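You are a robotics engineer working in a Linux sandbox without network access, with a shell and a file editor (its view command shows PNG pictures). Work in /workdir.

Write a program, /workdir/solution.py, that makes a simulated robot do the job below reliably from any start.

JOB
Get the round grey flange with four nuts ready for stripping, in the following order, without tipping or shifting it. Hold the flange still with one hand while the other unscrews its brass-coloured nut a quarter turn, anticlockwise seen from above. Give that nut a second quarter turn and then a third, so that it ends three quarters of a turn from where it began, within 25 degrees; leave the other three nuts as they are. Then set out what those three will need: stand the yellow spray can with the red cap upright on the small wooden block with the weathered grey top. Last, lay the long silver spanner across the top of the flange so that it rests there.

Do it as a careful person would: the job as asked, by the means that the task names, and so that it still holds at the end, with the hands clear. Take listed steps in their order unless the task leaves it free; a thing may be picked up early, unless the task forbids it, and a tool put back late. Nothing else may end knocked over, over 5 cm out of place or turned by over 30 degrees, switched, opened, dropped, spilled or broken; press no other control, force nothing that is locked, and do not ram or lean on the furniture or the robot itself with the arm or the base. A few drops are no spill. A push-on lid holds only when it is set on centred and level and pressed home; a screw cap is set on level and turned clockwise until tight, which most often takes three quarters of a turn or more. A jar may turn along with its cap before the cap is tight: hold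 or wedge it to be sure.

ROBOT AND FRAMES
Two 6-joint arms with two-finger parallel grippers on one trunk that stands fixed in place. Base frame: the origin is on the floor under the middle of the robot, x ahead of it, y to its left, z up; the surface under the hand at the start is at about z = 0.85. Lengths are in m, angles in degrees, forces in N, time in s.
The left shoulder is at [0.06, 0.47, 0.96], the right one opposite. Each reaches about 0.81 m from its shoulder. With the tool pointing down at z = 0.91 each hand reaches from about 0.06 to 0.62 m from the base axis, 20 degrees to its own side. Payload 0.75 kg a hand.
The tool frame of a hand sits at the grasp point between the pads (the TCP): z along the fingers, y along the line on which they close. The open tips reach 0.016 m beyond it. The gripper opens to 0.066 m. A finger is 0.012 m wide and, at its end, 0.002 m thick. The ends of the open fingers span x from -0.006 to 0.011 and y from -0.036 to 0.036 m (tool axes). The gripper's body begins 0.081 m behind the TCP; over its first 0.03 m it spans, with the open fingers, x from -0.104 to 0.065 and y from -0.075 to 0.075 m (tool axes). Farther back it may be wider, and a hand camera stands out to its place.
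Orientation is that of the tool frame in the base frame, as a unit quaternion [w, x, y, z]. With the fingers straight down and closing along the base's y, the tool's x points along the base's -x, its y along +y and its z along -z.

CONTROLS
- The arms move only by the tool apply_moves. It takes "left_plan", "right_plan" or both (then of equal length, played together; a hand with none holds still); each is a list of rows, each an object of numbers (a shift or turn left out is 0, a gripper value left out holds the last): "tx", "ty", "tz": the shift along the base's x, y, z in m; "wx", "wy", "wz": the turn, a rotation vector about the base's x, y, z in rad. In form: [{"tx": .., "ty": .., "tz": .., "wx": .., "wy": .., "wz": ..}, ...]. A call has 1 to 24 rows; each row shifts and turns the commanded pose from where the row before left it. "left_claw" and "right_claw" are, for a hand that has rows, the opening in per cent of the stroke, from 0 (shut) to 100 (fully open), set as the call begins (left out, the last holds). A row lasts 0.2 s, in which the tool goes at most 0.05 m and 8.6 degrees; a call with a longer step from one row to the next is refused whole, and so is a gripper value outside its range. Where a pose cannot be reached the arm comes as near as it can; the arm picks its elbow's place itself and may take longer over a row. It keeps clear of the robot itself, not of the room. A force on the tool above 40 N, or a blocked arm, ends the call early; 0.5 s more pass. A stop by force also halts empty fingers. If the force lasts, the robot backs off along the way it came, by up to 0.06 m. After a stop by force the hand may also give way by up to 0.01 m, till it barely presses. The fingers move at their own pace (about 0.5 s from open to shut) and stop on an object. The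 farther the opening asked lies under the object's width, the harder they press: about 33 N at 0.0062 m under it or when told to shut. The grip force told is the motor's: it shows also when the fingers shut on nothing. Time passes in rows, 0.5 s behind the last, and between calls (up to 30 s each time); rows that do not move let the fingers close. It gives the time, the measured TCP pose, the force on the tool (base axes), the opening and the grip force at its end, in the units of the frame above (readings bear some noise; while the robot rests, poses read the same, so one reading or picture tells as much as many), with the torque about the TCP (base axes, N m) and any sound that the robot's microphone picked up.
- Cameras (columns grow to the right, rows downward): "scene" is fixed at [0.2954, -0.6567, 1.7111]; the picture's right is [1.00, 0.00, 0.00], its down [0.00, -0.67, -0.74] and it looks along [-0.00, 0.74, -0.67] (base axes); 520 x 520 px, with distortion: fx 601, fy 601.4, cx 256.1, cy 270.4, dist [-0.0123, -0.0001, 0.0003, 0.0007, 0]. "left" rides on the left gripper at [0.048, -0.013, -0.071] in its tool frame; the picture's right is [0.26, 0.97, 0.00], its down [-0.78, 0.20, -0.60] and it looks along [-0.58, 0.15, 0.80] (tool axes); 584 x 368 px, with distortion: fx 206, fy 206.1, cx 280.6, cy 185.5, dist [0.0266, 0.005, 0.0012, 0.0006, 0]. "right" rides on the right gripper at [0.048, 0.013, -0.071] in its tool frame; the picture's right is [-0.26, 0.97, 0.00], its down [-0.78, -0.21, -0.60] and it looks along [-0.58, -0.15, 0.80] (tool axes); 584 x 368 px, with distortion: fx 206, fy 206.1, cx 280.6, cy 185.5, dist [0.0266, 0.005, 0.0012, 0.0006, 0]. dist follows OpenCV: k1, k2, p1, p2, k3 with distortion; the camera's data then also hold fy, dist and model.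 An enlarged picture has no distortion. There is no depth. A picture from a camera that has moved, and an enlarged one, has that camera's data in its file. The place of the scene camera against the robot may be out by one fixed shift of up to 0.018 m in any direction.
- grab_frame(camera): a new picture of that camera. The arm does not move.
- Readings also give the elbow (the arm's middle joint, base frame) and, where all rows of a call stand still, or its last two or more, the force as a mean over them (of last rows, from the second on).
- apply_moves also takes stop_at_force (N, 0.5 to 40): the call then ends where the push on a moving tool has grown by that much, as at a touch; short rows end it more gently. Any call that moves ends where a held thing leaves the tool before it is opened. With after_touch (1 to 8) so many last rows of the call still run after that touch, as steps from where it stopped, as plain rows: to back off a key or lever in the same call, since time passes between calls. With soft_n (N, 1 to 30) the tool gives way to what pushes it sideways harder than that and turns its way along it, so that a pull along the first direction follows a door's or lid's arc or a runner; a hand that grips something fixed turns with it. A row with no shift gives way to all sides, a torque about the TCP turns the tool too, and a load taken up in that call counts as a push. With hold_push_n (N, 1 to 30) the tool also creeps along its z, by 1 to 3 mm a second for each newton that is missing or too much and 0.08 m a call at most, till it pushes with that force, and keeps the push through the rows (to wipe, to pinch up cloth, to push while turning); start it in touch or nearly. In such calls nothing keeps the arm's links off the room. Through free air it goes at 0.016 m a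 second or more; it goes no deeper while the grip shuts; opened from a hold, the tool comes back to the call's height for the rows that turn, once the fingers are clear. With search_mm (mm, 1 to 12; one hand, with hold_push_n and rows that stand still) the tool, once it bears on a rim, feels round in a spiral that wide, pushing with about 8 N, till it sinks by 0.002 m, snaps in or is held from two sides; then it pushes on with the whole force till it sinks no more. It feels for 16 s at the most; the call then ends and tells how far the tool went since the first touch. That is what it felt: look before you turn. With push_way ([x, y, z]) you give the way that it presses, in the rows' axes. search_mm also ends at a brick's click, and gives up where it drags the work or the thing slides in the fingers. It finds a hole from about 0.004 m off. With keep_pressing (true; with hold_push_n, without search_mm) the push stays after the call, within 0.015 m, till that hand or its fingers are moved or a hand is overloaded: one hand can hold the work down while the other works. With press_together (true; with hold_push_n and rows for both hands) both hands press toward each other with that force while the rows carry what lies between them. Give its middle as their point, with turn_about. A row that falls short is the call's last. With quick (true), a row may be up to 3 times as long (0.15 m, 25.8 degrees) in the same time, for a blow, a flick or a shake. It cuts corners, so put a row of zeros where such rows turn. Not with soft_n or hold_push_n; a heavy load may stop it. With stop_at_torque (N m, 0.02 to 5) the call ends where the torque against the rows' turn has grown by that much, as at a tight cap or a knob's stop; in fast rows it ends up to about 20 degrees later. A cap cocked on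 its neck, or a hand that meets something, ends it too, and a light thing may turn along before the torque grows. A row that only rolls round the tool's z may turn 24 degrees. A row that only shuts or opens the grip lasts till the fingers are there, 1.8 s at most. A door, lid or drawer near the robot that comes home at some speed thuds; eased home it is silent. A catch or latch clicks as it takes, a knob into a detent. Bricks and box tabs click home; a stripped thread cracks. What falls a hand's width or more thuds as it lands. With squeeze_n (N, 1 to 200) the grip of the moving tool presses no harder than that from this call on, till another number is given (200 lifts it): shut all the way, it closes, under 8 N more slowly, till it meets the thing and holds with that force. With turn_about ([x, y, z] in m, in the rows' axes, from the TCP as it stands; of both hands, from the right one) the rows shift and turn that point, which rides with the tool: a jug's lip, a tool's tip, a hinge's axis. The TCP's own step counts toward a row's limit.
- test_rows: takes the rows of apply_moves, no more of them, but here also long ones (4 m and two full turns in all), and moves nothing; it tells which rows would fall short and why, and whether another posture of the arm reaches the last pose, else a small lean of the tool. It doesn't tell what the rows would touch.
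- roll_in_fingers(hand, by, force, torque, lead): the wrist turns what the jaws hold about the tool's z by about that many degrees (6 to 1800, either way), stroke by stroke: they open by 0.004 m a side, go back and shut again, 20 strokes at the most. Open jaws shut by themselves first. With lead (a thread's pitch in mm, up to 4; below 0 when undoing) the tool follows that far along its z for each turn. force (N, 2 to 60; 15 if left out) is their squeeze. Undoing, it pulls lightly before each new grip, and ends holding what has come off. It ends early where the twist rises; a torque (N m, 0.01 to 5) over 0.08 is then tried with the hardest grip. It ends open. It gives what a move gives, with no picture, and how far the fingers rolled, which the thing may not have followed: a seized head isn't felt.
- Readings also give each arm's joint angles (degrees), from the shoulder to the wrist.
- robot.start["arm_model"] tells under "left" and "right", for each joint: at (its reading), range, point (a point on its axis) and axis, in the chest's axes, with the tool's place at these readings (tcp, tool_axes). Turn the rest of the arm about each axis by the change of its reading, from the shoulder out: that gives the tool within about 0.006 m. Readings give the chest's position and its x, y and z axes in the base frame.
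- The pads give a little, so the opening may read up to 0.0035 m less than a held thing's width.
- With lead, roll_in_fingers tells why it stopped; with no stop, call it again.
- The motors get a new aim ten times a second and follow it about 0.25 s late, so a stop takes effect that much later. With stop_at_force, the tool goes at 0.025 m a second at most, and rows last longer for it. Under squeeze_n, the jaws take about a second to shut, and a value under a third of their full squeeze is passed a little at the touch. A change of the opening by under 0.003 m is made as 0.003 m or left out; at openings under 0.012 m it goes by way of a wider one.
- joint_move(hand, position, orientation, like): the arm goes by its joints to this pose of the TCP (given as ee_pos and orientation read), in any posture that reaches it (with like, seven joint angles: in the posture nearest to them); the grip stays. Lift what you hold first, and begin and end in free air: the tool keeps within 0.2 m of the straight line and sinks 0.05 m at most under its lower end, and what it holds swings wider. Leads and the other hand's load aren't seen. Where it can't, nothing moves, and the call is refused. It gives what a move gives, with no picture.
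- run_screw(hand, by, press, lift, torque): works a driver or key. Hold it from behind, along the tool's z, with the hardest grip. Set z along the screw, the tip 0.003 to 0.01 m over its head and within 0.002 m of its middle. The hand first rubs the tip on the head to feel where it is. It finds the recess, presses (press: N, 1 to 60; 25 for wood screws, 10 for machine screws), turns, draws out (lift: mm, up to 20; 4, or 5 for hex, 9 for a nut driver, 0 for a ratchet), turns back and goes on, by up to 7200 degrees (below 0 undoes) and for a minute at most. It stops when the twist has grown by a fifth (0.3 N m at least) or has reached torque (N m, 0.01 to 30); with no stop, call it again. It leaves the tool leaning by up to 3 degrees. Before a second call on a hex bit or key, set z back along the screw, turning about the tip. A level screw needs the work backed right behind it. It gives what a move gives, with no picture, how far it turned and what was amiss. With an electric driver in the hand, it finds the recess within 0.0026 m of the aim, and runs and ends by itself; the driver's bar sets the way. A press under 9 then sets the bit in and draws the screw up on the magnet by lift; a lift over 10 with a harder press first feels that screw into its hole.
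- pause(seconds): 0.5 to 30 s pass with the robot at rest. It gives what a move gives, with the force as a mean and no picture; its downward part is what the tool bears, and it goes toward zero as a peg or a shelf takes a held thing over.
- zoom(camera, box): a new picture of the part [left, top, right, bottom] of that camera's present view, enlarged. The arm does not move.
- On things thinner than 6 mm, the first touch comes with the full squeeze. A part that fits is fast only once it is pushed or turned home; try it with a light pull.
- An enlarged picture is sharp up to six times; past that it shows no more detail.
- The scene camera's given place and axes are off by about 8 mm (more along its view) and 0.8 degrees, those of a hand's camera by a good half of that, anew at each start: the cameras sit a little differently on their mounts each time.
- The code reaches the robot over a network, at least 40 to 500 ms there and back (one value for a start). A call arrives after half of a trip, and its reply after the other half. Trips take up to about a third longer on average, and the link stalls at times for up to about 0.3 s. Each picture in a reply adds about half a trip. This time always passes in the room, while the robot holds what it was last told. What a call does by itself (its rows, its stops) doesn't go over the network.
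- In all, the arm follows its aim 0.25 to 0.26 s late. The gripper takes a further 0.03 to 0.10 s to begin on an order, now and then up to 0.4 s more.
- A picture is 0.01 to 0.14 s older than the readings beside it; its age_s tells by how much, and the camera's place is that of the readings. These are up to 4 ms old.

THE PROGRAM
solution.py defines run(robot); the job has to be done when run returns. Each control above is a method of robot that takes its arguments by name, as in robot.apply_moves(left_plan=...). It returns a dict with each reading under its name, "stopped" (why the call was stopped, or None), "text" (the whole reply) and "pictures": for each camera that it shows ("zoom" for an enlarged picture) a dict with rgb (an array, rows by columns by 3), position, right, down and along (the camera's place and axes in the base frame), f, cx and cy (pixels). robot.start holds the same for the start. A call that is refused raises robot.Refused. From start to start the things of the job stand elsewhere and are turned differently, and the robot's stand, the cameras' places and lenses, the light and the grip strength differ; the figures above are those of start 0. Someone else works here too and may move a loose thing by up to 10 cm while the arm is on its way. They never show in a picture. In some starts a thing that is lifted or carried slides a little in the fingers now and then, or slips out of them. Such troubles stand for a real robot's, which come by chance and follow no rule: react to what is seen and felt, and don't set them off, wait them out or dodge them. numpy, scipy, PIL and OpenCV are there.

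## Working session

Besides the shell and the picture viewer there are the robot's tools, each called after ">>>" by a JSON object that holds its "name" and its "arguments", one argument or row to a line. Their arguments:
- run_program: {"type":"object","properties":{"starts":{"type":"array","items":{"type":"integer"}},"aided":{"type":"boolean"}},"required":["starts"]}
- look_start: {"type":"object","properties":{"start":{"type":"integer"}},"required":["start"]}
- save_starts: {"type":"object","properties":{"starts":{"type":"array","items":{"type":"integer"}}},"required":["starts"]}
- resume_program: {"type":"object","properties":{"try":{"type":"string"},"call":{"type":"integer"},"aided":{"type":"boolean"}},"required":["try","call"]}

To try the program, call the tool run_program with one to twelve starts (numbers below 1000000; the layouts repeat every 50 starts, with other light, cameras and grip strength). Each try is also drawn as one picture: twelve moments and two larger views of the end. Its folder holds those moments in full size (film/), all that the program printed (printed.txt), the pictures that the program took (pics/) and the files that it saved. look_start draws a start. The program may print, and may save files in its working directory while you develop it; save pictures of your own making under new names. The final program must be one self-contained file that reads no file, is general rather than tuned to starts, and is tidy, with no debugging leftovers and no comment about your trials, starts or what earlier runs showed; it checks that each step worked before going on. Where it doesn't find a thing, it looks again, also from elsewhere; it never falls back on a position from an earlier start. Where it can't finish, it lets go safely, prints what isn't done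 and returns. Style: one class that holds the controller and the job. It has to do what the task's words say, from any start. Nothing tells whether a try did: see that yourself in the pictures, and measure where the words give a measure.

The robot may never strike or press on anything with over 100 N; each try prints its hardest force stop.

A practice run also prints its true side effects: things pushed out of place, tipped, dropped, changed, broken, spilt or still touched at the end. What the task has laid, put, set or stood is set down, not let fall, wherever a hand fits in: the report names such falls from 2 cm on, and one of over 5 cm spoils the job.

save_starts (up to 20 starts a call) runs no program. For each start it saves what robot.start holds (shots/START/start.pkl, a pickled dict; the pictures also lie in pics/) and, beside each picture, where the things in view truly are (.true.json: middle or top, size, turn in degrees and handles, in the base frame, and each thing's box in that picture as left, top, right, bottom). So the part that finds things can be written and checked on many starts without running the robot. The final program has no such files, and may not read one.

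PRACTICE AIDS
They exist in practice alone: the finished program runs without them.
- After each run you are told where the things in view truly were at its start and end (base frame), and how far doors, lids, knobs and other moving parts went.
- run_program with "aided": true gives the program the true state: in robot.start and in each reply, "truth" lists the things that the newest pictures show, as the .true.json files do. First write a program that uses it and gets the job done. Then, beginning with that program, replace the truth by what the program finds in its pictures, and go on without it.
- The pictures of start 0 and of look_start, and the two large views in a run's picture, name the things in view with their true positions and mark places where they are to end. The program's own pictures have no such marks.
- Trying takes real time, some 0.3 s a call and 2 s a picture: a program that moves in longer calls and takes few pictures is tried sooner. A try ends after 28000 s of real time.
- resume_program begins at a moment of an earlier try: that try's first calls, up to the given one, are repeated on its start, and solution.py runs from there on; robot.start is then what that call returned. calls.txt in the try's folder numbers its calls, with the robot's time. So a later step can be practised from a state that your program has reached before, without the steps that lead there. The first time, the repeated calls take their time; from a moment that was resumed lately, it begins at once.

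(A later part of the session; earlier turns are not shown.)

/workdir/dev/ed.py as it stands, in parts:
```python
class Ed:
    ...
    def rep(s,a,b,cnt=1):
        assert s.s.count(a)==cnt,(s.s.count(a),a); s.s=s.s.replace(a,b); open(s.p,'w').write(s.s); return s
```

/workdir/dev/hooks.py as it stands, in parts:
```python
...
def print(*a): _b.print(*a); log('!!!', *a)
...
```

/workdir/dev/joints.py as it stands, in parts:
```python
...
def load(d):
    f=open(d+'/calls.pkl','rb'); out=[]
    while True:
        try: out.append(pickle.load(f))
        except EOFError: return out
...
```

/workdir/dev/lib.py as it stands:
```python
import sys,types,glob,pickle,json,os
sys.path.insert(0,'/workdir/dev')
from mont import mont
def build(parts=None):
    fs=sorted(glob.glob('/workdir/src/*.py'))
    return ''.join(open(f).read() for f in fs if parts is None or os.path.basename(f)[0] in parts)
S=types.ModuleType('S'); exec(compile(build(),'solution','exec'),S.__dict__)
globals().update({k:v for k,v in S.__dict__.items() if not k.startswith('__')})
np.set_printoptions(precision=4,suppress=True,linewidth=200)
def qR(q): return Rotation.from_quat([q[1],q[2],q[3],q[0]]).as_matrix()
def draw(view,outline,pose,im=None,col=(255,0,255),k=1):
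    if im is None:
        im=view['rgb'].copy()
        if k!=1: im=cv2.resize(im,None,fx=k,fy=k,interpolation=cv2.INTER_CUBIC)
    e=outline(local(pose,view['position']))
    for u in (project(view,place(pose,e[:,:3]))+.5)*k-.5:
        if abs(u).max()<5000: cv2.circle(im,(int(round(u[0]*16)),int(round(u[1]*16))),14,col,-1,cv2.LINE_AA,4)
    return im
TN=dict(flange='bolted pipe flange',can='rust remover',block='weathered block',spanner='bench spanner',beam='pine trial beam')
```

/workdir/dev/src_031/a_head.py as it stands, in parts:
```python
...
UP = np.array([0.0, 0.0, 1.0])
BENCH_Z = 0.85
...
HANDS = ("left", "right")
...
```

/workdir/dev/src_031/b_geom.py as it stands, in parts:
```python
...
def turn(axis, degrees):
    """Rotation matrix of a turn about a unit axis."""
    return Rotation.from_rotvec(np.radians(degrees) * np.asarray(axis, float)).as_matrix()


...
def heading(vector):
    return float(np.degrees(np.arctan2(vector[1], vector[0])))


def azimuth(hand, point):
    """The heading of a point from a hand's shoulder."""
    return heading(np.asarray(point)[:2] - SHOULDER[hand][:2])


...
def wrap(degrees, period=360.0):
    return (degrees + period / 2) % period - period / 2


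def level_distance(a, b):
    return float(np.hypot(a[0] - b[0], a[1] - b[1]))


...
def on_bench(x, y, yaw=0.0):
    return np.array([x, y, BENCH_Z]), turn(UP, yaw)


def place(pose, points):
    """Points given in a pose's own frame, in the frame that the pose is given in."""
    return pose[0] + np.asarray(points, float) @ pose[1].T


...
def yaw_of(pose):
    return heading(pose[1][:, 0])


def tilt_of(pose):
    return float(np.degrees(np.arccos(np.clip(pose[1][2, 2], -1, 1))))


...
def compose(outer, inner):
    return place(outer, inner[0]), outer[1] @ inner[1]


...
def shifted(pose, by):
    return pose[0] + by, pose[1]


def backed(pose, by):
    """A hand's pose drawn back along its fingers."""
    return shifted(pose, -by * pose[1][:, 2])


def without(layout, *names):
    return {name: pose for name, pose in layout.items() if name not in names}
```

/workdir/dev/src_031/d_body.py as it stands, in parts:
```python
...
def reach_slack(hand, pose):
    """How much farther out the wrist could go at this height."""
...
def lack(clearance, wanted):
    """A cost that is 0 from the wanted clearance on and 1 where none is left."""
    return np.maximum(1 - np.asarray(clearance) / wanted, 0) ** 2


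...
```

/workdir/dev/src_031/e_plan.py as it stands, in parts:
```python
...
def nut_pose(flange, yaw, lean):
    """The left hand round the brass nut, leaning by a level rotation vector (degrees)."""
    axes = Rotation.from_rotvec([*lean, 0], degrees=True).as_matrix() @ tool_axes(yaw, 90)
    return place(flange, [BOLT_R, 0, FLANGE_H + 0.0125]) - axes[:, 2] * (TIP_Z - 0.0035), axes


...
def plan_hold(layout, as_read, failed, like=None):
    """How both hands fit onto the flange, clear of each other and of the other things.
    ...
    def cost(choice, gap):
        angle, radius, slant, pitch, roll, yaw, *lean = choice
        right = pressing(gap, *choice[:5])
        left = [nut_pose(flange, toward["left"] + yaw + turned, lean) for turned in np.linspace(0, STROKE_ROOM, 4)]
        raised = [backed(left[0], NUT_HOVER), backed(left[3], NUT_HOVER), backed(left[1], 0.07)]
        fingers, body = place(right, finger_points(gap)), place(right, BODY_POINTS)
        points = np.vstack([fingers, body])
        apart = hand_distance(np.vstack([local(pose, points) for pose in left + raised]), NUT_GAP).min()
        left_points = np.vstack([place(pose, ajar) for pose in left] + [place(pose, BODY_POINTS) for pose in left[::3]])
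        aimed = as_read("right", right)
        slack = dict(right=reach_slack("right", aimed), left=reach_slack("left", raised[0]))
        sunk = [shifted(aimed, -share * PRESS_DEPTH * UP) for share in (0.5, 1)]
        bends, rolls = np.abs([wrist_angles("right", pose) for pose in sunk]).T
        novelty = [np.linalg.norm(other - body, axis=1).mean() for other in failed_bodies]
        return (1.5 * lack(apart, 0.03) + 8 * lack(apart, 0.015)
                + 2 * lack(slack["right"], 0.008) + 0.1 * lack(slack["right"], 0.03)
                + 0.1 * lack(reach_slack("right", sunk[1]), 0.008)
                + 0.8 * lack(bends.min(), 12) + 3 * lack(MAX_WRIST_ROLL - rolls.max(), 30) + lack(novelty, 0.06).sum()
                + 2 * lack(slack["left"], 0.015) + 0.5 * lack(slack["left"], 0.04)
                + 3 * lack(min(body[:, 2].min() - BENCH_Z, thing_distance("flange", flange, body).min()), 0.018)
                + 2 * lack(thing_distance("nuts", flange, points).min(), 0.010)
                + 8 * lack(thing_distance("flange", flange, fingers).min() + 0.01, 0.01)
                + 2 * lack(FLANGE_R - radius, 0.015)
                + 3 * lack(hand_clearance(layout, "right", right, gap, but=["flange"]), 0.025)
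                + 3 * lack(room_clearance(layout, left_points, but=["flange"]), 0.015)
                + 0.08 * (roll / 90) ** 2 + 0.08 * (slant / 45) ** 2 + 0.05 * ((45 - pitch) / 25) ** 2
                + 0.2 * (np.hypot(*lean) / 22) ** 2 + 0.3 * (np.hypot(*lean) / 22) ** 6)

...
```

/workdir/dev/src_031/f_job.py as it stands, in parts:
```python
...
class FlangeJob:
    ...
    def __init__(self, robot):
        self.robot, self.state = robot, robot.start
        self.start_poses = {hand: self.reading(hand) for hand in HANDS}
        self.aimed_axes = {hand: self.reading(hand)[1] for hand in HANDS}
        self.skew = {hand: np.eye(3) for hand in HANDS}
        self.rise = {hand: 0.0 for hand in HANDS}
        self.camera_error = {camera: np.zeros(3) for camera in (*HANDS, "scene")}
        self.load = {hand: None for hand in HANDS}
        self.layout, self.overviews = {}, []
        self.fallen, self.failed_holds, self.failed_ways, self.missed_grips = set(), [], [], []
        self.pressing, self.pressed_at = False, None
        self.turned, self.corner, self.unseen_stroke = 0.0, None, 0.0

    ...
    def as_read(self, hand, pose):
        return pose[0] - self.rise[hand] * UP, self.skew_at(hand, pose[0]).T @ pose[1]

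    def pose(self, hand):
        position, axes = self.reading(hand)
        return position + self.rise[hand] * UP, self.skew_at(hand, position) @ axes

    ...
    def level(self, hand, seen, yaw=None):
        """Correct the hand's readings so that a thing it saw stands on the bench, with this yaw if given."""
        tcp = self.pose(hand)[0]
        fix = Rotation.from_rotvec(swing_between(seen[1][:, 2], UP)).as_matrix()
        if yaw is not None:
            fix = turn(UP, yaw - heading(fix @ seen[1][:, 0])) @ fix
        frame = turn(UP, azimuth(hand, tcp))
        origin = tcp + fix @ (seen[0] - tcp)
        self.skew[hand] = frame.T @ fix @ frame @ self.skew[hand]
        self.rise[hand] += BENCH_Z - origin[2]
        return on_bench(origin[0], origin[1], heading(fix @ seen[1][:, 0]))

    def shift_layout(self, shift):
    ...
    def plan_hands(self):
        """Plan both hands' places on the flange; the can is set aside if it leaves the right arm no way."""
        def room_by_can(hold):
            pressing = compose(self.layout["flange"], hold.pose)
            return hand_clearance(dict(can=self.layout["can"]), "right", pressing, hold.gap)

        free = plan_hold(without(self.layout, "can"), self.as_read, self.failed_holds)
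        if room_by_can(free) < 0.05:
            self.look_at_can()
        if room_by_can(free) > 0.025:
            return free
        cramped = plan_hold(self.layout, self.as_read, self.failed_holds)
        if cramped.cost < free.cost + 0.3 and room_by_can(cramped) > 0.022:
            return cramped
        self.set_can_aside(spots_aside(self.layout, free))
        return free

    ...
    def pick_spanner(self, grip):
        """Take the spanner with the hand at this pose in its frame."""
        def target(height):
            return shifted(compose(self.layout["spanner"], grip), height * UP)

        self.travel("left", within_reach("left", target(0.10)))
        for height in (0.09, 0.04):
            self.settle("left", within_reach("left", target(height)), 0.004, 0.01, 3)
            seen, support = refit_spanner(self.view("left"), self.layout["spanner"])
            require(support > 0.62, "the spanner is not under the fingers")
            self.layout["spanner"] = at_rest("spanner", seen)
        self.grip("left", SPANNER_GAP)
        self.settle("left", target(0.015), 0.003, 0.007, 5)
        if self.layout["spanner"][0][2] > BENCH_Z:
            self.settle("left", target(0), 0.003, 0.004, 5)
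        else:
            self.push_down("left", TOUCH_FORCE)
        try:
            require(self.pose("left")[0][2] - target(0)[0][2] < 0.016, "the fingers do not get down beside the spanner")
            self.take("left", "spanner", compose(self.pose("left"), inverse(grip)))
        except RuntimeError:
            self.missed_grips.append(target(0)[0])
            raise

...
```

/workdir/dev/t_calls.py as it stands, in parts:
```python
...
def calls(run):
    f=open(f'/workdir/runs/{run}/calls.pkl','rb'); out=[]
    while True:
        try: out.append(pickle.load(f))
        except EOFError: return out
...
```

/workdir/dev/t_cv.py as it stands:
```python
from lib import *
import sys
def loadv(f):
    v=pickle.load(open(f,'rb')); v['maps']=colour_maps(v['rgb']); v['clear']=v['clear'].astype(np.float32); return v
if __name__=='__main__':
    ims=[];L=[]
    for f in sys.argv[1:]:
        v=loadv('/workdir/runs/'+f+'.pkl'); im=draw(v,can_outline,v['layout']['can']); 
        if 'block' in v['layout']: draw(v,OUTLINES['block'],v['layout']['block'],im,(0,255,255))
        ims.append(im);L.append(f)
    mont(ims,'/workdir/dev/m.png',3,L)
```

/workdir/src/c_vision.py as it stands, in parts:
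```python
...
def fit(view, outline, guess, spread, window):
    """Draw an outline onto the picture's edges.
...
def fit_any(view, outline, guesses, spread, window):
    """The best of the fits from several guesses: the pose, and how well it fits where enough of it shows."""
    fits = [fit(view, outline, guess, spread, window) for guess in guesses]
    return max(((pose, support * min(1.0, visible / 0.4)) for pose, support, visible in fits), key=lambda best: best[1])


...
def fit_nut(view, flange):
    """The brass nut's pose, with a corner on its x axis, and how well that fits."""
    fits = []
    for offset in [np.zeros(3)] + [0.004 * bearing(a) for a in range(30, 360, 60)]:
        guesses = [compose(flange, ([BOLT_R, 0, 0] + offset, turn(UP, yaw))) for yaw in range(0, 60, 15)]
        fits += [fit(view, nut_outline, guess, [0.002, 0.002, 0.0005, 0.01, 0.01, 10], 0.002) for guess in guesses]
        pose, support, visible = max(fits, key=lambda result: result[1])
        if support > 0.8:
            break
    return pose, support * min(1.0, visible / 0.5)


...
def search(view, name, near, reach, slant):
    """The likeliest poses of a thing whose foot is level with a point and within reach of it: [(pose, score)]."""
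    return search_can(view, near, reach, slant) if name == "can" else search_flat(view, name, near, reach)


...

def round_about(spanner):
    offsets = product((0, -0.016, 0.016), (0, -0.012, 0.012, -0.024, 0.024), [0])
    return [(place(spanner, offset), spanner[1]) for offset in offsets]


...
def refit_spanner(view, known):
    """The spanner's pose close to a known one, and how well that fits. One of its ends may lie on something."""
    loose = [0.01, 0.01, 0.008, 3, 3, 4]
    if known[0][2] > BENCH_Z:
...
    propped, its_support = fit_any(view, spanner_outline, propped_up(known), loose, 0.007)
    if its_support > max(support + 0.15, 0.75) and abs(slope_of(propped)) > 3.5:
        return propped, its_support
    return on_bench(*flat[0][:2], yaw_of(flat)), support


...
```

View /workdir/dev/m.png

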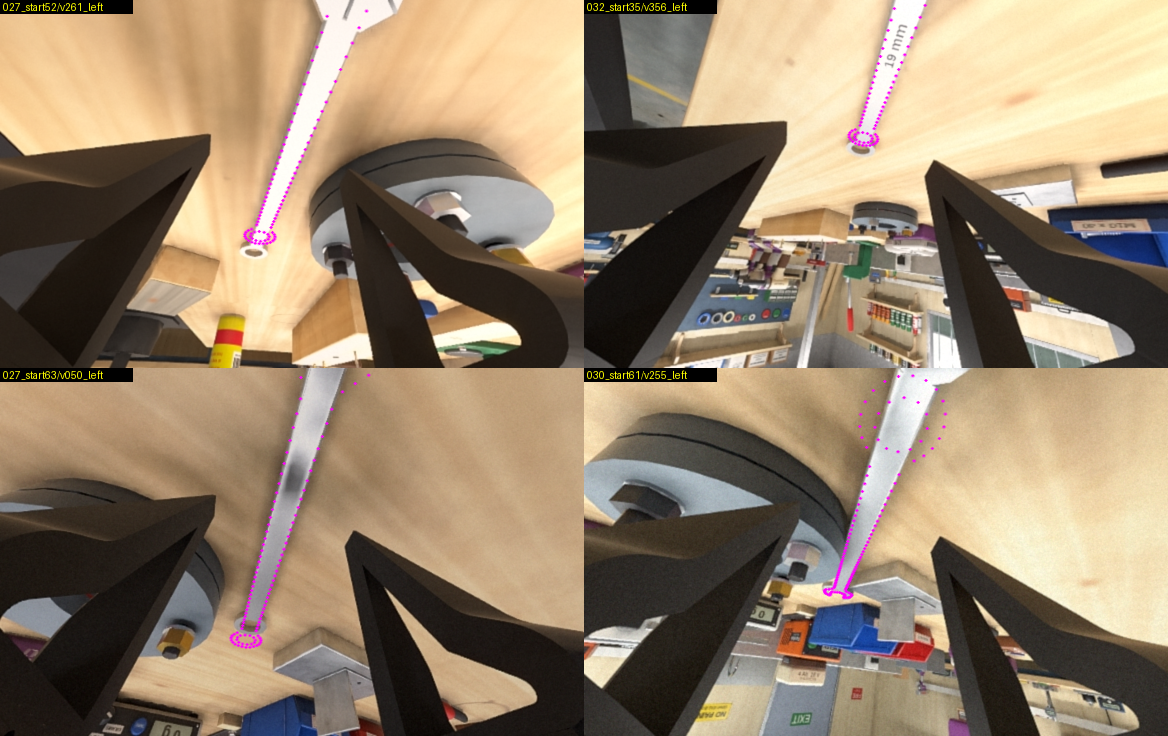

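```bash
cd /workdir/dev; python3 - <<'EOF'
from ed import Ed
e=Ed('src/c_vision.py')
e.rep('''    fits = [fit(view, outline, guess, spread, window) for guess in guesses]
    return max(((pose, support * min(1.0, visible / 0.4)) for pose, support, visible in fits), key=lambda best: best[1])
''','''    fits = []
    for guess in guesses:
        pose, support, visible = fit(view, outline, guess, spread, window)
        fits.append((pose, support * min(1.0, visible / 0.4)))
        if fits[-1][1] > 0.97:
            break
    return max(fits, key=lambda result: result[1])
''')
e.rep('''def round_about(spanner):
    offsets = product((0, -0.016, 0.016), (0, -0.012, 0.012, -0.024, 0.024), [0])
    return [(place(spanner, offset), spanner[1]) for offset in offsets]
''','''def round_about(spanner, along=(0,), up=(0,)):
    """Poses beside a spanner's, and also shifted along it and up by these lengths, the nearest first."""
    offsets = sorted(product(along, (0, -0.012, 0.012, -0.024, 0.024), up), key=np.linalg.norm)
    return [(place(spanner, offset), spanner[1]) for offset in offsets]
''')
e.rep('''    loose = [0.01, 0.01, 0.008, 3, 3, 4]
    if known[0][2] > BENCH_Z:
        return fit_any(view, spanner_outline, round_about(known), loose, 0.007)
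    flat, support = fit_any(view, spanner_outline, round_about(known), [0.01, 0.01, 0.005, 0.5, 1, 4], 0.007)
''','''    guesses, loose = round_about(known, (0, -0.012, 0.012, -0.024, 0.024), (0, -0.008, 0.008)), [0.01] * 3 + [3, 3, 4]
    if known[0][2] > BENCH_Z:
        return fit_any(view, spanner_outline, guesses, loose, 0.007)
    flat, support = fit_any(view, spanner_outline, guesses, [0.01, 0.01, 0.005, 0.5, 1, 4], 0.007)
''')
EOF
OMP_NUM_THREADS=1 python3 t_lean2.py; cat t_pickz.py
```

```text
/022_start1 v215_left [0.286, 0.455, 0.853] 0 [0.36  0.462 0.85 ] [0.367 0.477 0.85 ] 0.0 0.07 [15. 82.]
022_start31 v203_left [0.324, 0.113, 0.887] 0 [0.328 0.123 0.883] [0.332 0.13  0.886] 1.6 0.99 [18.  4.]
022_start32 v210_left [0.432, 0.346, 0.853] 0 [0.37  0.313 0.85 ] [0.404 0.301 0.85 ] 0.0 0.16 [-25.  47.]
022_start34 v177_left [0.338, 0.109, 0.853] 0 [0.329 0.191 0.85 ] [0.334 0.167 0.85 ] 0.0 0.56 [58. -4.]
022_start34 v204_left [0.505, 0.133, 0.886] 14 [0.503 0.16  0.884] [0.503 0.155 0.883] -1.0 0.82 [22. -3.]
022_start34 v207_left [0.505, 0.133, 0.886] 14 [0.503 0.154 0.882] [0.502 0.156 0.884] -4.6 0.75 [23. -2.]
023_start52 v170_left [0.319, 0.342, 0.853] 0 [0.305 0.399 0.85 ] [0.322 0.37  0.85 ] 0.0 0.3 [-22. -17.]
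023_start53 v158_left [0.326, 0.505, 0.853] 0 [0.32  0.446 0.85 ] [0.316 0.481 0.85 ] 0.0 0.19 [ -3. -25.]
023_start57 v164_left [0.332, 0.285, 0.853] 0 [0.321 0.366 0.85 ] [0.328 0.339 0.85 ] 0.0 0.13 [ 11. -53.]
024_start66 v215_left [0.34, 0.169, 0.853] 0 [0.318 0.237 0.85 ] [0.347 0.213 0.85 ] 0.0 0.61 [44. -5.]
024_start73 v382_left [0.34, 0.471, 0.853] 0 [0.422 0.445 0.85 ] [0.408 0.471 0.85 ] 0.0 0.13 [-5. 67.]
027_start52 v047_left [0.431, 0.244, 0.864] 170 [0.434 0.244 0.85 ] [0.431 0.243 0.85 ] 0.0 0.99 [1. 1.]
027_start52 v050_left [0.431, 0.244, 0.864] 170 [0.434 0.246 0.85 ] [0.44 0.25 0.85] 0.0 0.87 [-11.   0.]
027_start52 v261_left [0.381, 0.226, 0.853] 180 [0.383 0.226 0.85 ] [0.39  0.176 0.85 ] 0.0 0.96 [49. 14.]
027_start63 v050_left [0.422, 0.213, 0.853] 180 [0.478 0.242 0.85 ] [0.444 0.228 0.85 ] 0.0 0.68 [26.  4.]
027_start70 v154_left [0.461, 0.254, 0.866] 174 [0.459 0.254 0.85 ] [0.449 0.251 0.85 ] 0.0 0.72 [-12.   1.]
030_start57 v044_left [0.32, 0.422, 0.853] 0 [0.316 0.367 0.85 ] [0.331 0.396 0.85 ] 0.0 0.15 [-15.  25.]
030_start61 v252_left [0.481, 0.306, 0.864] 171 [0.494 0.311 0.85 ] [0.485 0.308 0.85 ] 0.0 0.9 [-5.  0.]
030_start61 v255_left [0.481, 0.306, 0.864] 171 [0.495 0.315 0.85 ] [0.488 0.309 0.85 ] 0.0 0.73 [-8.  1.]
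030_start61 v325_left [0.421, 0.301, 0.864] 170 [0.418 0.297 0.871] [0.397 0.292 0.859] 3.5 0.55 [25. -5.]
030_start61 v340_left [0.421, 0.301, 0.864] 170 [0.369 0.28  0.85 ] [0.367 0.276 0.85 ] 0.0 0.99 [59. -7.]
030_start61 v343_left [0.421, 0.301, 0.864] 170 [0.367 0.276 0.85 ] [0.365 0.274 0.85 ] 0.0 1.0 [62. -7.]
030_start70 v144_left [0.454, 0.259, 0.865] 175 [0.453 0.258 0.85 ] [0.443 0.258 0.85 ] 0.0 0.63 [-10.   2.]
030_start70 v147_left [0.454, 0.259, 0.865] 175 [0.454 0.26  0.871] [0.432 0.251 0.87 ] -9.2 0.8 [-22.  -0.]
truly raised, known raised, got raised, ok Counter({(False, False, False, True): 145, (True, True, True, True): 72, (True, False, True, True): 10, (False, False, False, False): 9, (True, False, False, True): 8, (True, True, False, False): 1})
[[ 0.1464  0.1108  0.8697]
 [ 2.54    1.2846  1.    ]
 [ 9.5766  3.8885  1.    ]
 [41.2852  7.0584  1.    ]] 0.4296921846817951
import glob,re,numpy as np
out=[]
for run in sorted(glob.glob('/workdir/runs/02[1-6]_*/log.txt')):
    rise=None; side=None; L=open(run).read().split('\n'); inpick=False
    for a,b in zip(L,L[1:]):
        if a.startswith('  > level (left'): rise=float(re.search(r'rise \[(.*?)\]',b)[1])
        if a.startswith('=='): inpick=a=='== pick_spanner'
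        if inpick and 'left_claw=0.0' in b and 'hold_push' in a:
            z=float(re.search(r'\[\S+ \S+ (\S+)\]',a)[1]); gap=float(re.search(r'gap (\S+)',b)[1]); out.append((round(z+rise-866,1),gap))
print(sorted(out))
```

```bash
cd /workdir/dev; sed -i 's/require(support > 0.62, "the spanner is not under/require(support > 0.66, "the spanner is not under/' ../src/f_job.py; cat > t_pickz2.py <<'EOF'
from t_cv import *
import re
out=[]
for run in sorted(glob.glob('/workdir/runs/02[2-7]_*/log.txt')+glob.glob('/workdir/runs/03*/log.txt')):
    rise=None; L=open(run).read().split('\n'); inpick=False; vs=[]
    for a,b in zip(L,L[1:]):
        if a.startswith('  > level (left'): rise=float(re.search(r'rise \[(.*?)\]',b)[1])
        if a.startswith('=='): inpick=a=='== pick_spanner'; vs=[]
        if a.startswith('  v'): vs.append(a.strip())
        if inpick and 'left_claw=0.0' in b and 'hold_push' in a and len(vs)==2:
            z=float(re.search(r'\[\S+ \S+ (\S+)\]',a)[1]); zs=[]
            for f in vs:
                v=loadv(os.path.dirname(run)+f'/{f}.pkl'); known=v['layout']['spanner']
                s,u=fit_any(v,spanner_outline,round_about(known,(0,-.012,.012),(0,-.008,.008)),[0.01, 0.01, 0.005, 0.5, 1, 4],0.007); zs.append(s[0][2]*1000-850)
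            if v['truth']['bench spanner']['centre'][2]<0.855: out.append((z+rise-867,*zs,tilt_of(v['tools']['left'])))
o=np.array(out); print(np.round(o[np.argsort(o[:,0])][::3],1).tolist()); print(len(o),o.std(0),np.corrcoef(o.T)[0],(o[:,0]-o[:,2]).std(),(o[:,0]-o[:,2]).mean())
EOF
OMP_NUM_THREADS=1 python3 t_pickz2.py
```

```text
[[0.4, -1.1, 0.1, 169.6], [1.3, -1.1, 0.2, 169.8], [2.0, 0.1, -0.7, 177.2], [2.1, 0.1, -1.0, 177.4], [2.4, 0.1, 0.8, 169.5], [2.9, 2.3, 2.2, 177.3], [3.2, 0.4, 1.0, 169.4], [3.7, 2.3, 2.2, 177.5], [3.8, 2.0, 2.5, 177.4], [3.9, 3.8, 5.3, 179.0], [4.0, 1.0, 0.8, 153.6], [4.1, 1.0, 2.2, 177.4], [4.1, 2.1, 3.3, 177.4], [4.6, -0.0, -0.3, 161.5], [4.6, 4.2, 5.3, 169.6], [5.0, 1.9, 2.9, 161.9], [5.8, -1.2, 0.4, 153.3], [7.0, 5.6, 6.5, 169.4], [8.0, 6.6, 8.4, 161.4], [27.3, 1.6, 1.9, 160.9], [28.3, 2.0, 4.0, 161.0], [32.4, 1.3, 2.3, 161.0]]
64 [8.2634 2.3275 2.5329 8.6225] [ 1.      0.1535  0.1669 -0.4252] 8.228669991286402 4.565970736488241
```

```bash
cd /workdir/dev; sed -i 's/target(0)\[0\]\[2\] < 0.016, "the fingers do not get down/target(0)[0][2] < 0.022, "the fingers do not get down/' ../src/f_job.py; grep -c "0.022, \"the fingers" ../src/f_job.py; cat > t_slack.py <<'EOF'
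from lib import *
import re
rows=[]
for d in sorted(glob.glob('/workdir/runs/02[1-6]_start*')+glob.glob('/workdir/runs/03[2-9]_start*')+glob.glob('/workdir/runs/04*_start*')):
    if not os.path.exists(d+'/calls.pkl'): continue
    L=open(d+'/log.txt').read()
    if '== stroke' not in L: continue
    f=open(d+'/calls.pkl','rb'); sl=[];tl=[];sr=[];ax=[]
    while True:
        try: n,name,kw,r=pickle.load(f)
        except EOFError: break
        if kw.get('left_claw')==0.0 and 0.0175<r['left_finger_gap']<0.023:
            p=(np.array(r['left_ee_pos']),qR(r['left_orientation'])); sl.append(reach_slack('left',p)); tl.append(180-tilt_of(p))
            sr.append(reach_slack('right',(np.array(r['right_ee_pos']),qR(r['right_orientation']))))
    vs=sorted(glob.glob(d+'/v*.pkl')); T=[]
    for fn in (vs[0],vs[2],vs[-1],vs[-2],vs[-3]):
        t=pickle.load(open(fn,'rb'))['truth'].get('bolted pipe flange'); T.append(t)
    a=T[1] or T[0]; b=T[2]
    if not sl or not a: continue
    lean=re.findall(r'plan_hold \(\) -> \(([\d.]+), \(.*?\), \S+ \[\s*(\S+)\s+(\S+)\s*\]',L)
    rows.append((np.median(sl)*1000,d[-11:],np.median(tl),np.hypot(float(lean[-1][1]),float(lean[-1][2])) if lean else -1,np.median(sr)*1000,level_distance(a['centre'],b['centre'])*1000,wrap(b['yaw']-a['yaw']),L.count('== stroke'),L.count('    stopped in'),L.count('out of reach'),a['centre'][:2]))
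rows.sort()
for r in rows[:26]+rows[26::8]: print('slack %.0f %s tilt %.0f lean %.0f rslack %.0f moved %.1f turned %.0f strokes %d stops %d oor %d'%r[:-1],r[-1])
print(len(rows), 'max moved among rest', max(r[5] for r in rows[26:]), max(abs(r[6]) for r in rows[26:]))
EOF
OMP_NUM_THREADS=1 python3 t_slack.py; grep -n "level (left" ../runs/032_start35/log.txt | head -3; grep -A1 "level (" ../runs/032_start35/log.txt | grep skew | head -8
```

```text
1
slack 2 032_start35 tilt 18 lean 20 rslack 6 moved 9.0 turned 5 strokes 12 stops 8 oor 23 [0.628, 0.14]
slack 9 026_start67 tilt 20 lean 21 rslack 11 moved 0.0 turned 0 strokes 11 stops 0 oor 0 [0.555, 0.09]
slack 13 023_start57 tilt 13 lean 14 rslack 17 moved 1.4 turned 0 strokes 10 stops 0 oor 0 [0.553, 0.119]
slack 14 022_start32 tilt 17 lean 19 rslack 26 moved 1.4 turned 2 strokes 9 stops 8 oor 0 [0.573, 0.121]
slack 17 021_start29 tilt 20 lean 19 rslack 26 moved 1.0 turned 0 strokes 12 stops 12 oor 1 [0.56, 0.141]
slack 19 021_start15 tilt 19 lean 18 rslack 126 moved 1.4 turned 1 strokes 10 stops 1 oor 0 [0.578, 0.026]
slack 21 024_start50 tilt 17 lean 18 rslack 8 moved 0.0 turned 0 strokes 12 stops 0 oor 0 [0.567, 0.163]
slack 24 /022_start0 tilt 17 lean 17 rslack 7 moved 1.4 turned 2 strokes 11 stops 1 oor 0 [0.567, 0.163]
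slack 25 023_start50 tilt 18 lean 18 rslack 10 moved 7.2 turned 7 strokes 13 stops 0 oor 0 [0.567, 0.163]
slack 27 021_start30 tilt 8 lean 10 rslack 55 moved 0.0 turned 0 strokes 12 stops 0 oor 0 [0.569, 0.101]
slack 28 026_start64 tilt 20 lean 21 rslack 12 moved 0.0 turned 1 strokes 12 stops 0 oor 0 [0.587, 0.143]
slack 29 024_start60 tilt 16 lean 17 rslack 19 moved 0.0 turned 0 strokes 12 stops 0 oor 0 [0.548, 0.163]
slack 31 022_start26 tilt 19 lean 20 rslack 15 moved 1.0 turned 1 strokes 13 stops 0 oor 0 [0.558, 0.193]
slack 33 021_start25 tilt 12 lean 15 rslack 74 moved 1.0 turned 1 strokes 13 stops 0 oor 1 [0.496, 0.142]
slack 33 024_start66 tilt 5 lean 5 rslack 47 moved 0.0 turned -1 strokes 11 stops 0 oor 1 [0.562, 0.113]
slack 34 026_start66 tilt 5 lean 6 rslack 38 moved 1.4 turned 0 strokes 12 stops 0 oor 1 [0.562, 0.113]
slack 34 021_start28 tilt 1 lean 4 rslack 35 moved 1.0 turned 1 strokes 9 stops 0 oor 0 [0.535, 0.136]
slack 36 023_start55 tilt 10 lean 13 rslack 36 moved 1.4 turned 1 strokes 9 stops 0 oor 0 [0.514, 0.183]
slack 36 026_start56 tilt 25 lean 23 rslack 35 moved 0.0 turned 0 strokes 12 stops 0 oor 2 [0.546, 0.139]
slack 37 026_start63 tilt 4 lean 1 rslack 31 moved 0.0 turned 0 strokes 10 stops 0 oor 0 [0.535, 0.148]
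slack 39 023_start54 tilt 9 lean 12 rslack 32 moved 0.0 turned 0 strokes 12 stops 0 oor 0 [0.499, 0.142]
slack 41 023_start52 tilt 7 lean 7 rslack 60 moved 1.4 turned 1 strokes 10 stops 0 oor 0 [0.49, 0.148]
slack 43 021_start27 tilt 10 lean 10 rslack 33 moved 0.0 turned 0 strokes 10 stops 0 oor 0 [0.463, 0.129]
slack 45 021_start19 tilt 3 lean 0 rslack 25 moved 0.0 turned -1 strokes 11 stops 3 oor 0 [0.513, 0.204]
slack 46 /022_start1 tilt 7 lean 6 rslack 27 moved 0.0 turned 0 strokes 17 stops 0 oor 0 [0.533, 0.185]
slack 46 023_start58 tilt 7 lean 7 rslack 17 moved 1.0 turned 0 strokes 12 stops 1 oor 0 [0.499, 0.189]
slack 49 024_start61 tilt 1 lean 0 rslack 5 moved 0.0 turned 0 strokes 10 stops 0 oor 0 [0.54, 0.247]
slack 102 026_start59 tilt 5 lean 7 rslack 186 moved 1.0 turned 0 strokes 12 stops 0 oor 0 [0.386, 0.037]
38 max moved among rest 3.6055512754639927 3.0
32:  > level (left, 67.54) -> ([629.4 147.6 850.0] yaw 67.5 tilt 0.0)
76:  > level (left, 67.54) -> ([632.3 146.0 850.0] yaw 67.5 tilt 0.0)
88:  > level (left, 67.54) -> ([629.6 146.3 850.0] yaw 67.5 tilt 0.0)
     skew [5.2 -2.1 -0.5] rise [3.9]
     skew [5.0 1.0 -0.5] rise [5.2]
     skew [5.0 0.9 -0.4] rise [-1.8]
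     skew [4.8 0.7 -0.4] rise [-2.0]
     skew [6.6 -2.4 -1.5] rise [1.0]
     skew [6.2 -2.3 -1.5] rise [-0.7]
     skew [5.9 -2.4 -1.4] rise [0.5]
     skew [6.2 -2.5 -2.1] rise [-0.4]
```

```bash
cd /workdir/dev; grep -n "self.level(\|as_read" ../src/*.py; python3 - <<'EOF'
from ed import Ed
e=Ed('src/e_plan.py')
e.rep('''        aimed = as_read("right", right)
        slack = dict(right=reach_slack("right", aimed), left=reach_slack("left", raised[0]))
''','''        aimed = as_read("right", right)
        slack = dict(right=reach_slack("right", aimed), left=reach_slack("left", as_read("left", raised[0])))
''')
e=Ed('src/f_job.py')
e.rep('''        self.rise = {hand: 0.0 for hand in HANDS}
''','''        self.rise = {hand: 0.0 for hand in HANDS}
        self.flange_seen = {}
''')
e.rep('''    def pose(self, hand):
''','''    def as_read_at_flange(self, hand, pose):
        """The same where the layout agrees with the other arm: each finds the flange in a place of its own."""
        return self.as_read(hand, shifted(pose, self.flange_seen[hand][0] - self.layout["flange"][0]))

    def pose(self, hand):
''')
e.rep('''        """Correct the hand's readings so that a thing it saw stands on the bench, with this yaw if given."""''',
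'''        """Correct the hand's readings so that the flange it saw stands on the bench, with this yaw if given."""''')
e.rep('''        return on_bench(origin[0], origin[1], heading(fix @ seen[1][:, 0]))
''','''        self.flange_seen[hand] = on_bench(origin[0], origin[1], heading(fix @ seen[1][:, 0]))
        return self.flange_seen[hand]
''')
e.rep('self.as_read, self.failed_holds','self.as_read_at_flange, self.failed_holds',3)
EOF
awk 'length>120' ../src/*.py; cat t_plan3.py | head -40; python3 -c "
import pickle;l=pickle.load(open('lay.pkl','rb'));print(type(l),len(l)); print(list(l.items())[0] if isinstance(l,dict) else l[0])"
```

```text
../src/e_plan.py:39:def plan_hold(layout, as_read, failed, like=None):
../src/e_plan.py:42:    as_read gives a hand's pose in its arm's readings, for which the joints' limits hold.
../src/e_plan.py:62:        aimed = as_read("right", right)
../src/f_job.py:54:    def as_read(self, hand, pose):
../src/f_job.py:105:            target = self.as_read(hand, pose)
../src/f_job.py:116:            askew = np.degrees(np.linalg.norm(rotvec(self.as_read(hand, pose)[1] @ self.aimed_axes[hand].T)))
../src/f_job.py:277:        shift = self.level(hand, self.sight_flange(hand, 4)[0], yaw_of(known))[0] - known[0]
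../src/f_job.py:286:            self.shift_layout(self.level(hand, seen)[0] - known[0])
../src/f_job.py:297:        free = plan_hold(without(self.layout, "can"), self.as_read, self.failed_holds)
../src/f_job.py:302:        cramped = plan_hold(self.layout, self.as_read, self.failed_holds)
../src/f_job.py:318:            hold = plan_hold(self.layout, self.as_read, self.failed_holds, like=hold)
../src/f_job.py:327:            return max(0.003 - reach_slack("right", self.as_read("right", shifted(pose, -depth * UP))), 0)
../src/f_job.py:349:        self.layout["flange"] = self.level("left", seen, yaw_of(self.layout["flange"]))
import t_plan
from t_plan import *
def one(a):
    i,room=a; S.STROKE_ROOM=t_plan.STROKE_ROOM=room
    lay=LAY[i]; t0=time.time(); res=plan_hold(without(lay,'can')); dt=time.time()-t0
    return f'{i:2d} {room} '+report(lay,res)
if __name__=='__main__':
    from multiprocessing import Pool
    for s in Pool(2).imap(one,[(i,r) for i in (14,26,6) for r in (66.,40.,25.)]): print(s,flush=True)
<class 'dict'> 35
(0, {'flange': (array([0.567, 0.163, 0.85 ]), array([[ 0.95630476, -0.2923717 ,  0.        ],
       [ 0.2923717 ,  0.95630476,  0.        ],
       [ 0.        ,  0.        ,  1.        ]])), 'can': (array([ 0.29 , -0.157,  0.85 ]), array([[-0.5591929 ,  0.82903757,  0.        ],
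       [-0.82903757, -0.5591929 ,  0.        ],
       [ 0.        ,  0.        ,  1.        ]])), 'block': (array([ 0.377, -0.007,  0.85 ]), array([[ 0.37460659, -0.92718385,  0.        ],
       [ 0.92718385,  0.37460659,  0.        ],
       [ 0.        ,  0.        ,  1.        ]])), 'spanner': (array([0.397, 0.29 , 0.85 ]), array([[ 0.2419219 ,  0.97029573,  0.        ],
       [-0.97029573,  0.2419219 ,  0.        ],
       [ 0.        ,  0.        ,  1.        ]])), 'beam': (array([ 0.54, -0.19,  0.85]), array([[ 2.22044605e-16, -1.00000000e+00,  0.00000000e+00],
       [ 1.00000000e+00,  2.22044605e-16,  0.00000000e+00],
       [ 0.00000000e+00,  0.00000000e+00,  1.00000000e+00]]))})
```

```bash
cd /workdir/dev; cat > t_h35.py <<'EOF'
from t_cv import *
import time
v=loadv('/workdir/runs/032_start35/v018_right.pkl'); lay=v['layout']; print({k:np.round(p[0],3) for k,p in lay.items()},yaw_of(lay['flange']))
skew=dict(left=Rotation.from_rotvec([5.2,-2.1,-0.5],degrees=True).as_matrix(),right=Rotation.from_rotvec([5.0,1.0,-0.5],degrees=True).as_matrix()); rise=dict(left=0.0039,right=0.0052)
seen=dict(left=np.array([.6294,.1476,.85]),right=np.array([.6089,.1625,.85]))
def as_read(h,p):
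    pos=p[0]+seen[h]-lay['flange'][0]; fr=turn(UP,azimuth(h,pos)); return pos-rise[h]*UP,(fr@skew[h]@fr.T).T@p[1]
t=time.time(); h=plan_hold(without(lay,'can'),as_read,[]); print(h.cost,h.gap,h.choice,np.hypot(*h.lean),time.time()-t)
print([round(1000*reach_slack('left',as_read('left',backed(nut_pose(lay['flange'],h.yaw,h.lean),b)))) for b in (0,0.03,0.1)], reach_slack('right',as_read('right',compose(lay['flange'],h.pose))))
EOF
OMP_NUM_THREADS=1 python3 t_h35.py
```

```text
{'flange': array([0.627, 0.153, 0.85 ]), 'can': array([ 0.442, -0.287,  0.85 ]), 'block': array([ 0.321, -0.084,  0.85 ]), 'spanner': array([0.324, 0.412, 0.85 ]), 'beam': array([ 0.593, -0.179,  0.85 ])} 67.54228231274756
0.9446195185771094 0.062 [-22.0603   0.062   -8.1209  18.6202  69.2264  33.515  -11.796  -17.8278] 21.37702068298543 87.16393160820007
[11, 15, 18] 0.0077577043359081665
```

```bash
cd /workdir/dev; python3 - <<'EOF'
from ed import Ed
e=Ed('src/e_plan.py')
e.rep('''        slack = dict(right=reach_slack("right", aimed), left=reach_slack("left", as_read("left", raised[0])))
''','''        slack = dict(right=reach_slack("right", aimed),
                     left=min(reach_slack("left", as_read("left", pose)) for pose in (left[0], raised[0])))
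''')
e.rep('2 * lack(slack["left"], 0.015)','3 * lack(slack["left"], 0.02)')
EOF
OMP_NUM_THREADS=1 python3 t_h35.py; python3 mk.py full.py
```

```text
{'flange': array([0.627, 0.153, 0.85 ]), 'can': array([ 0.442, -0.287,  0.85 ]), 'block': array([ 0.321, -0.084,  0.85 ]), 'spanner': array([0.324, 0.412, 0.85 ]), 'beam': array([ 0.593, -0.179,  0.85 ])} 67.54228231274756
1.1344036256019556 0.062 [-21.8793   0.0619  -8.1246  18.6394  69.2885  37.0434 -12.5112 -19.7855] 23.40930830563379 87.38407802581787
[19, 24, 30] 0.007753414900726674
```

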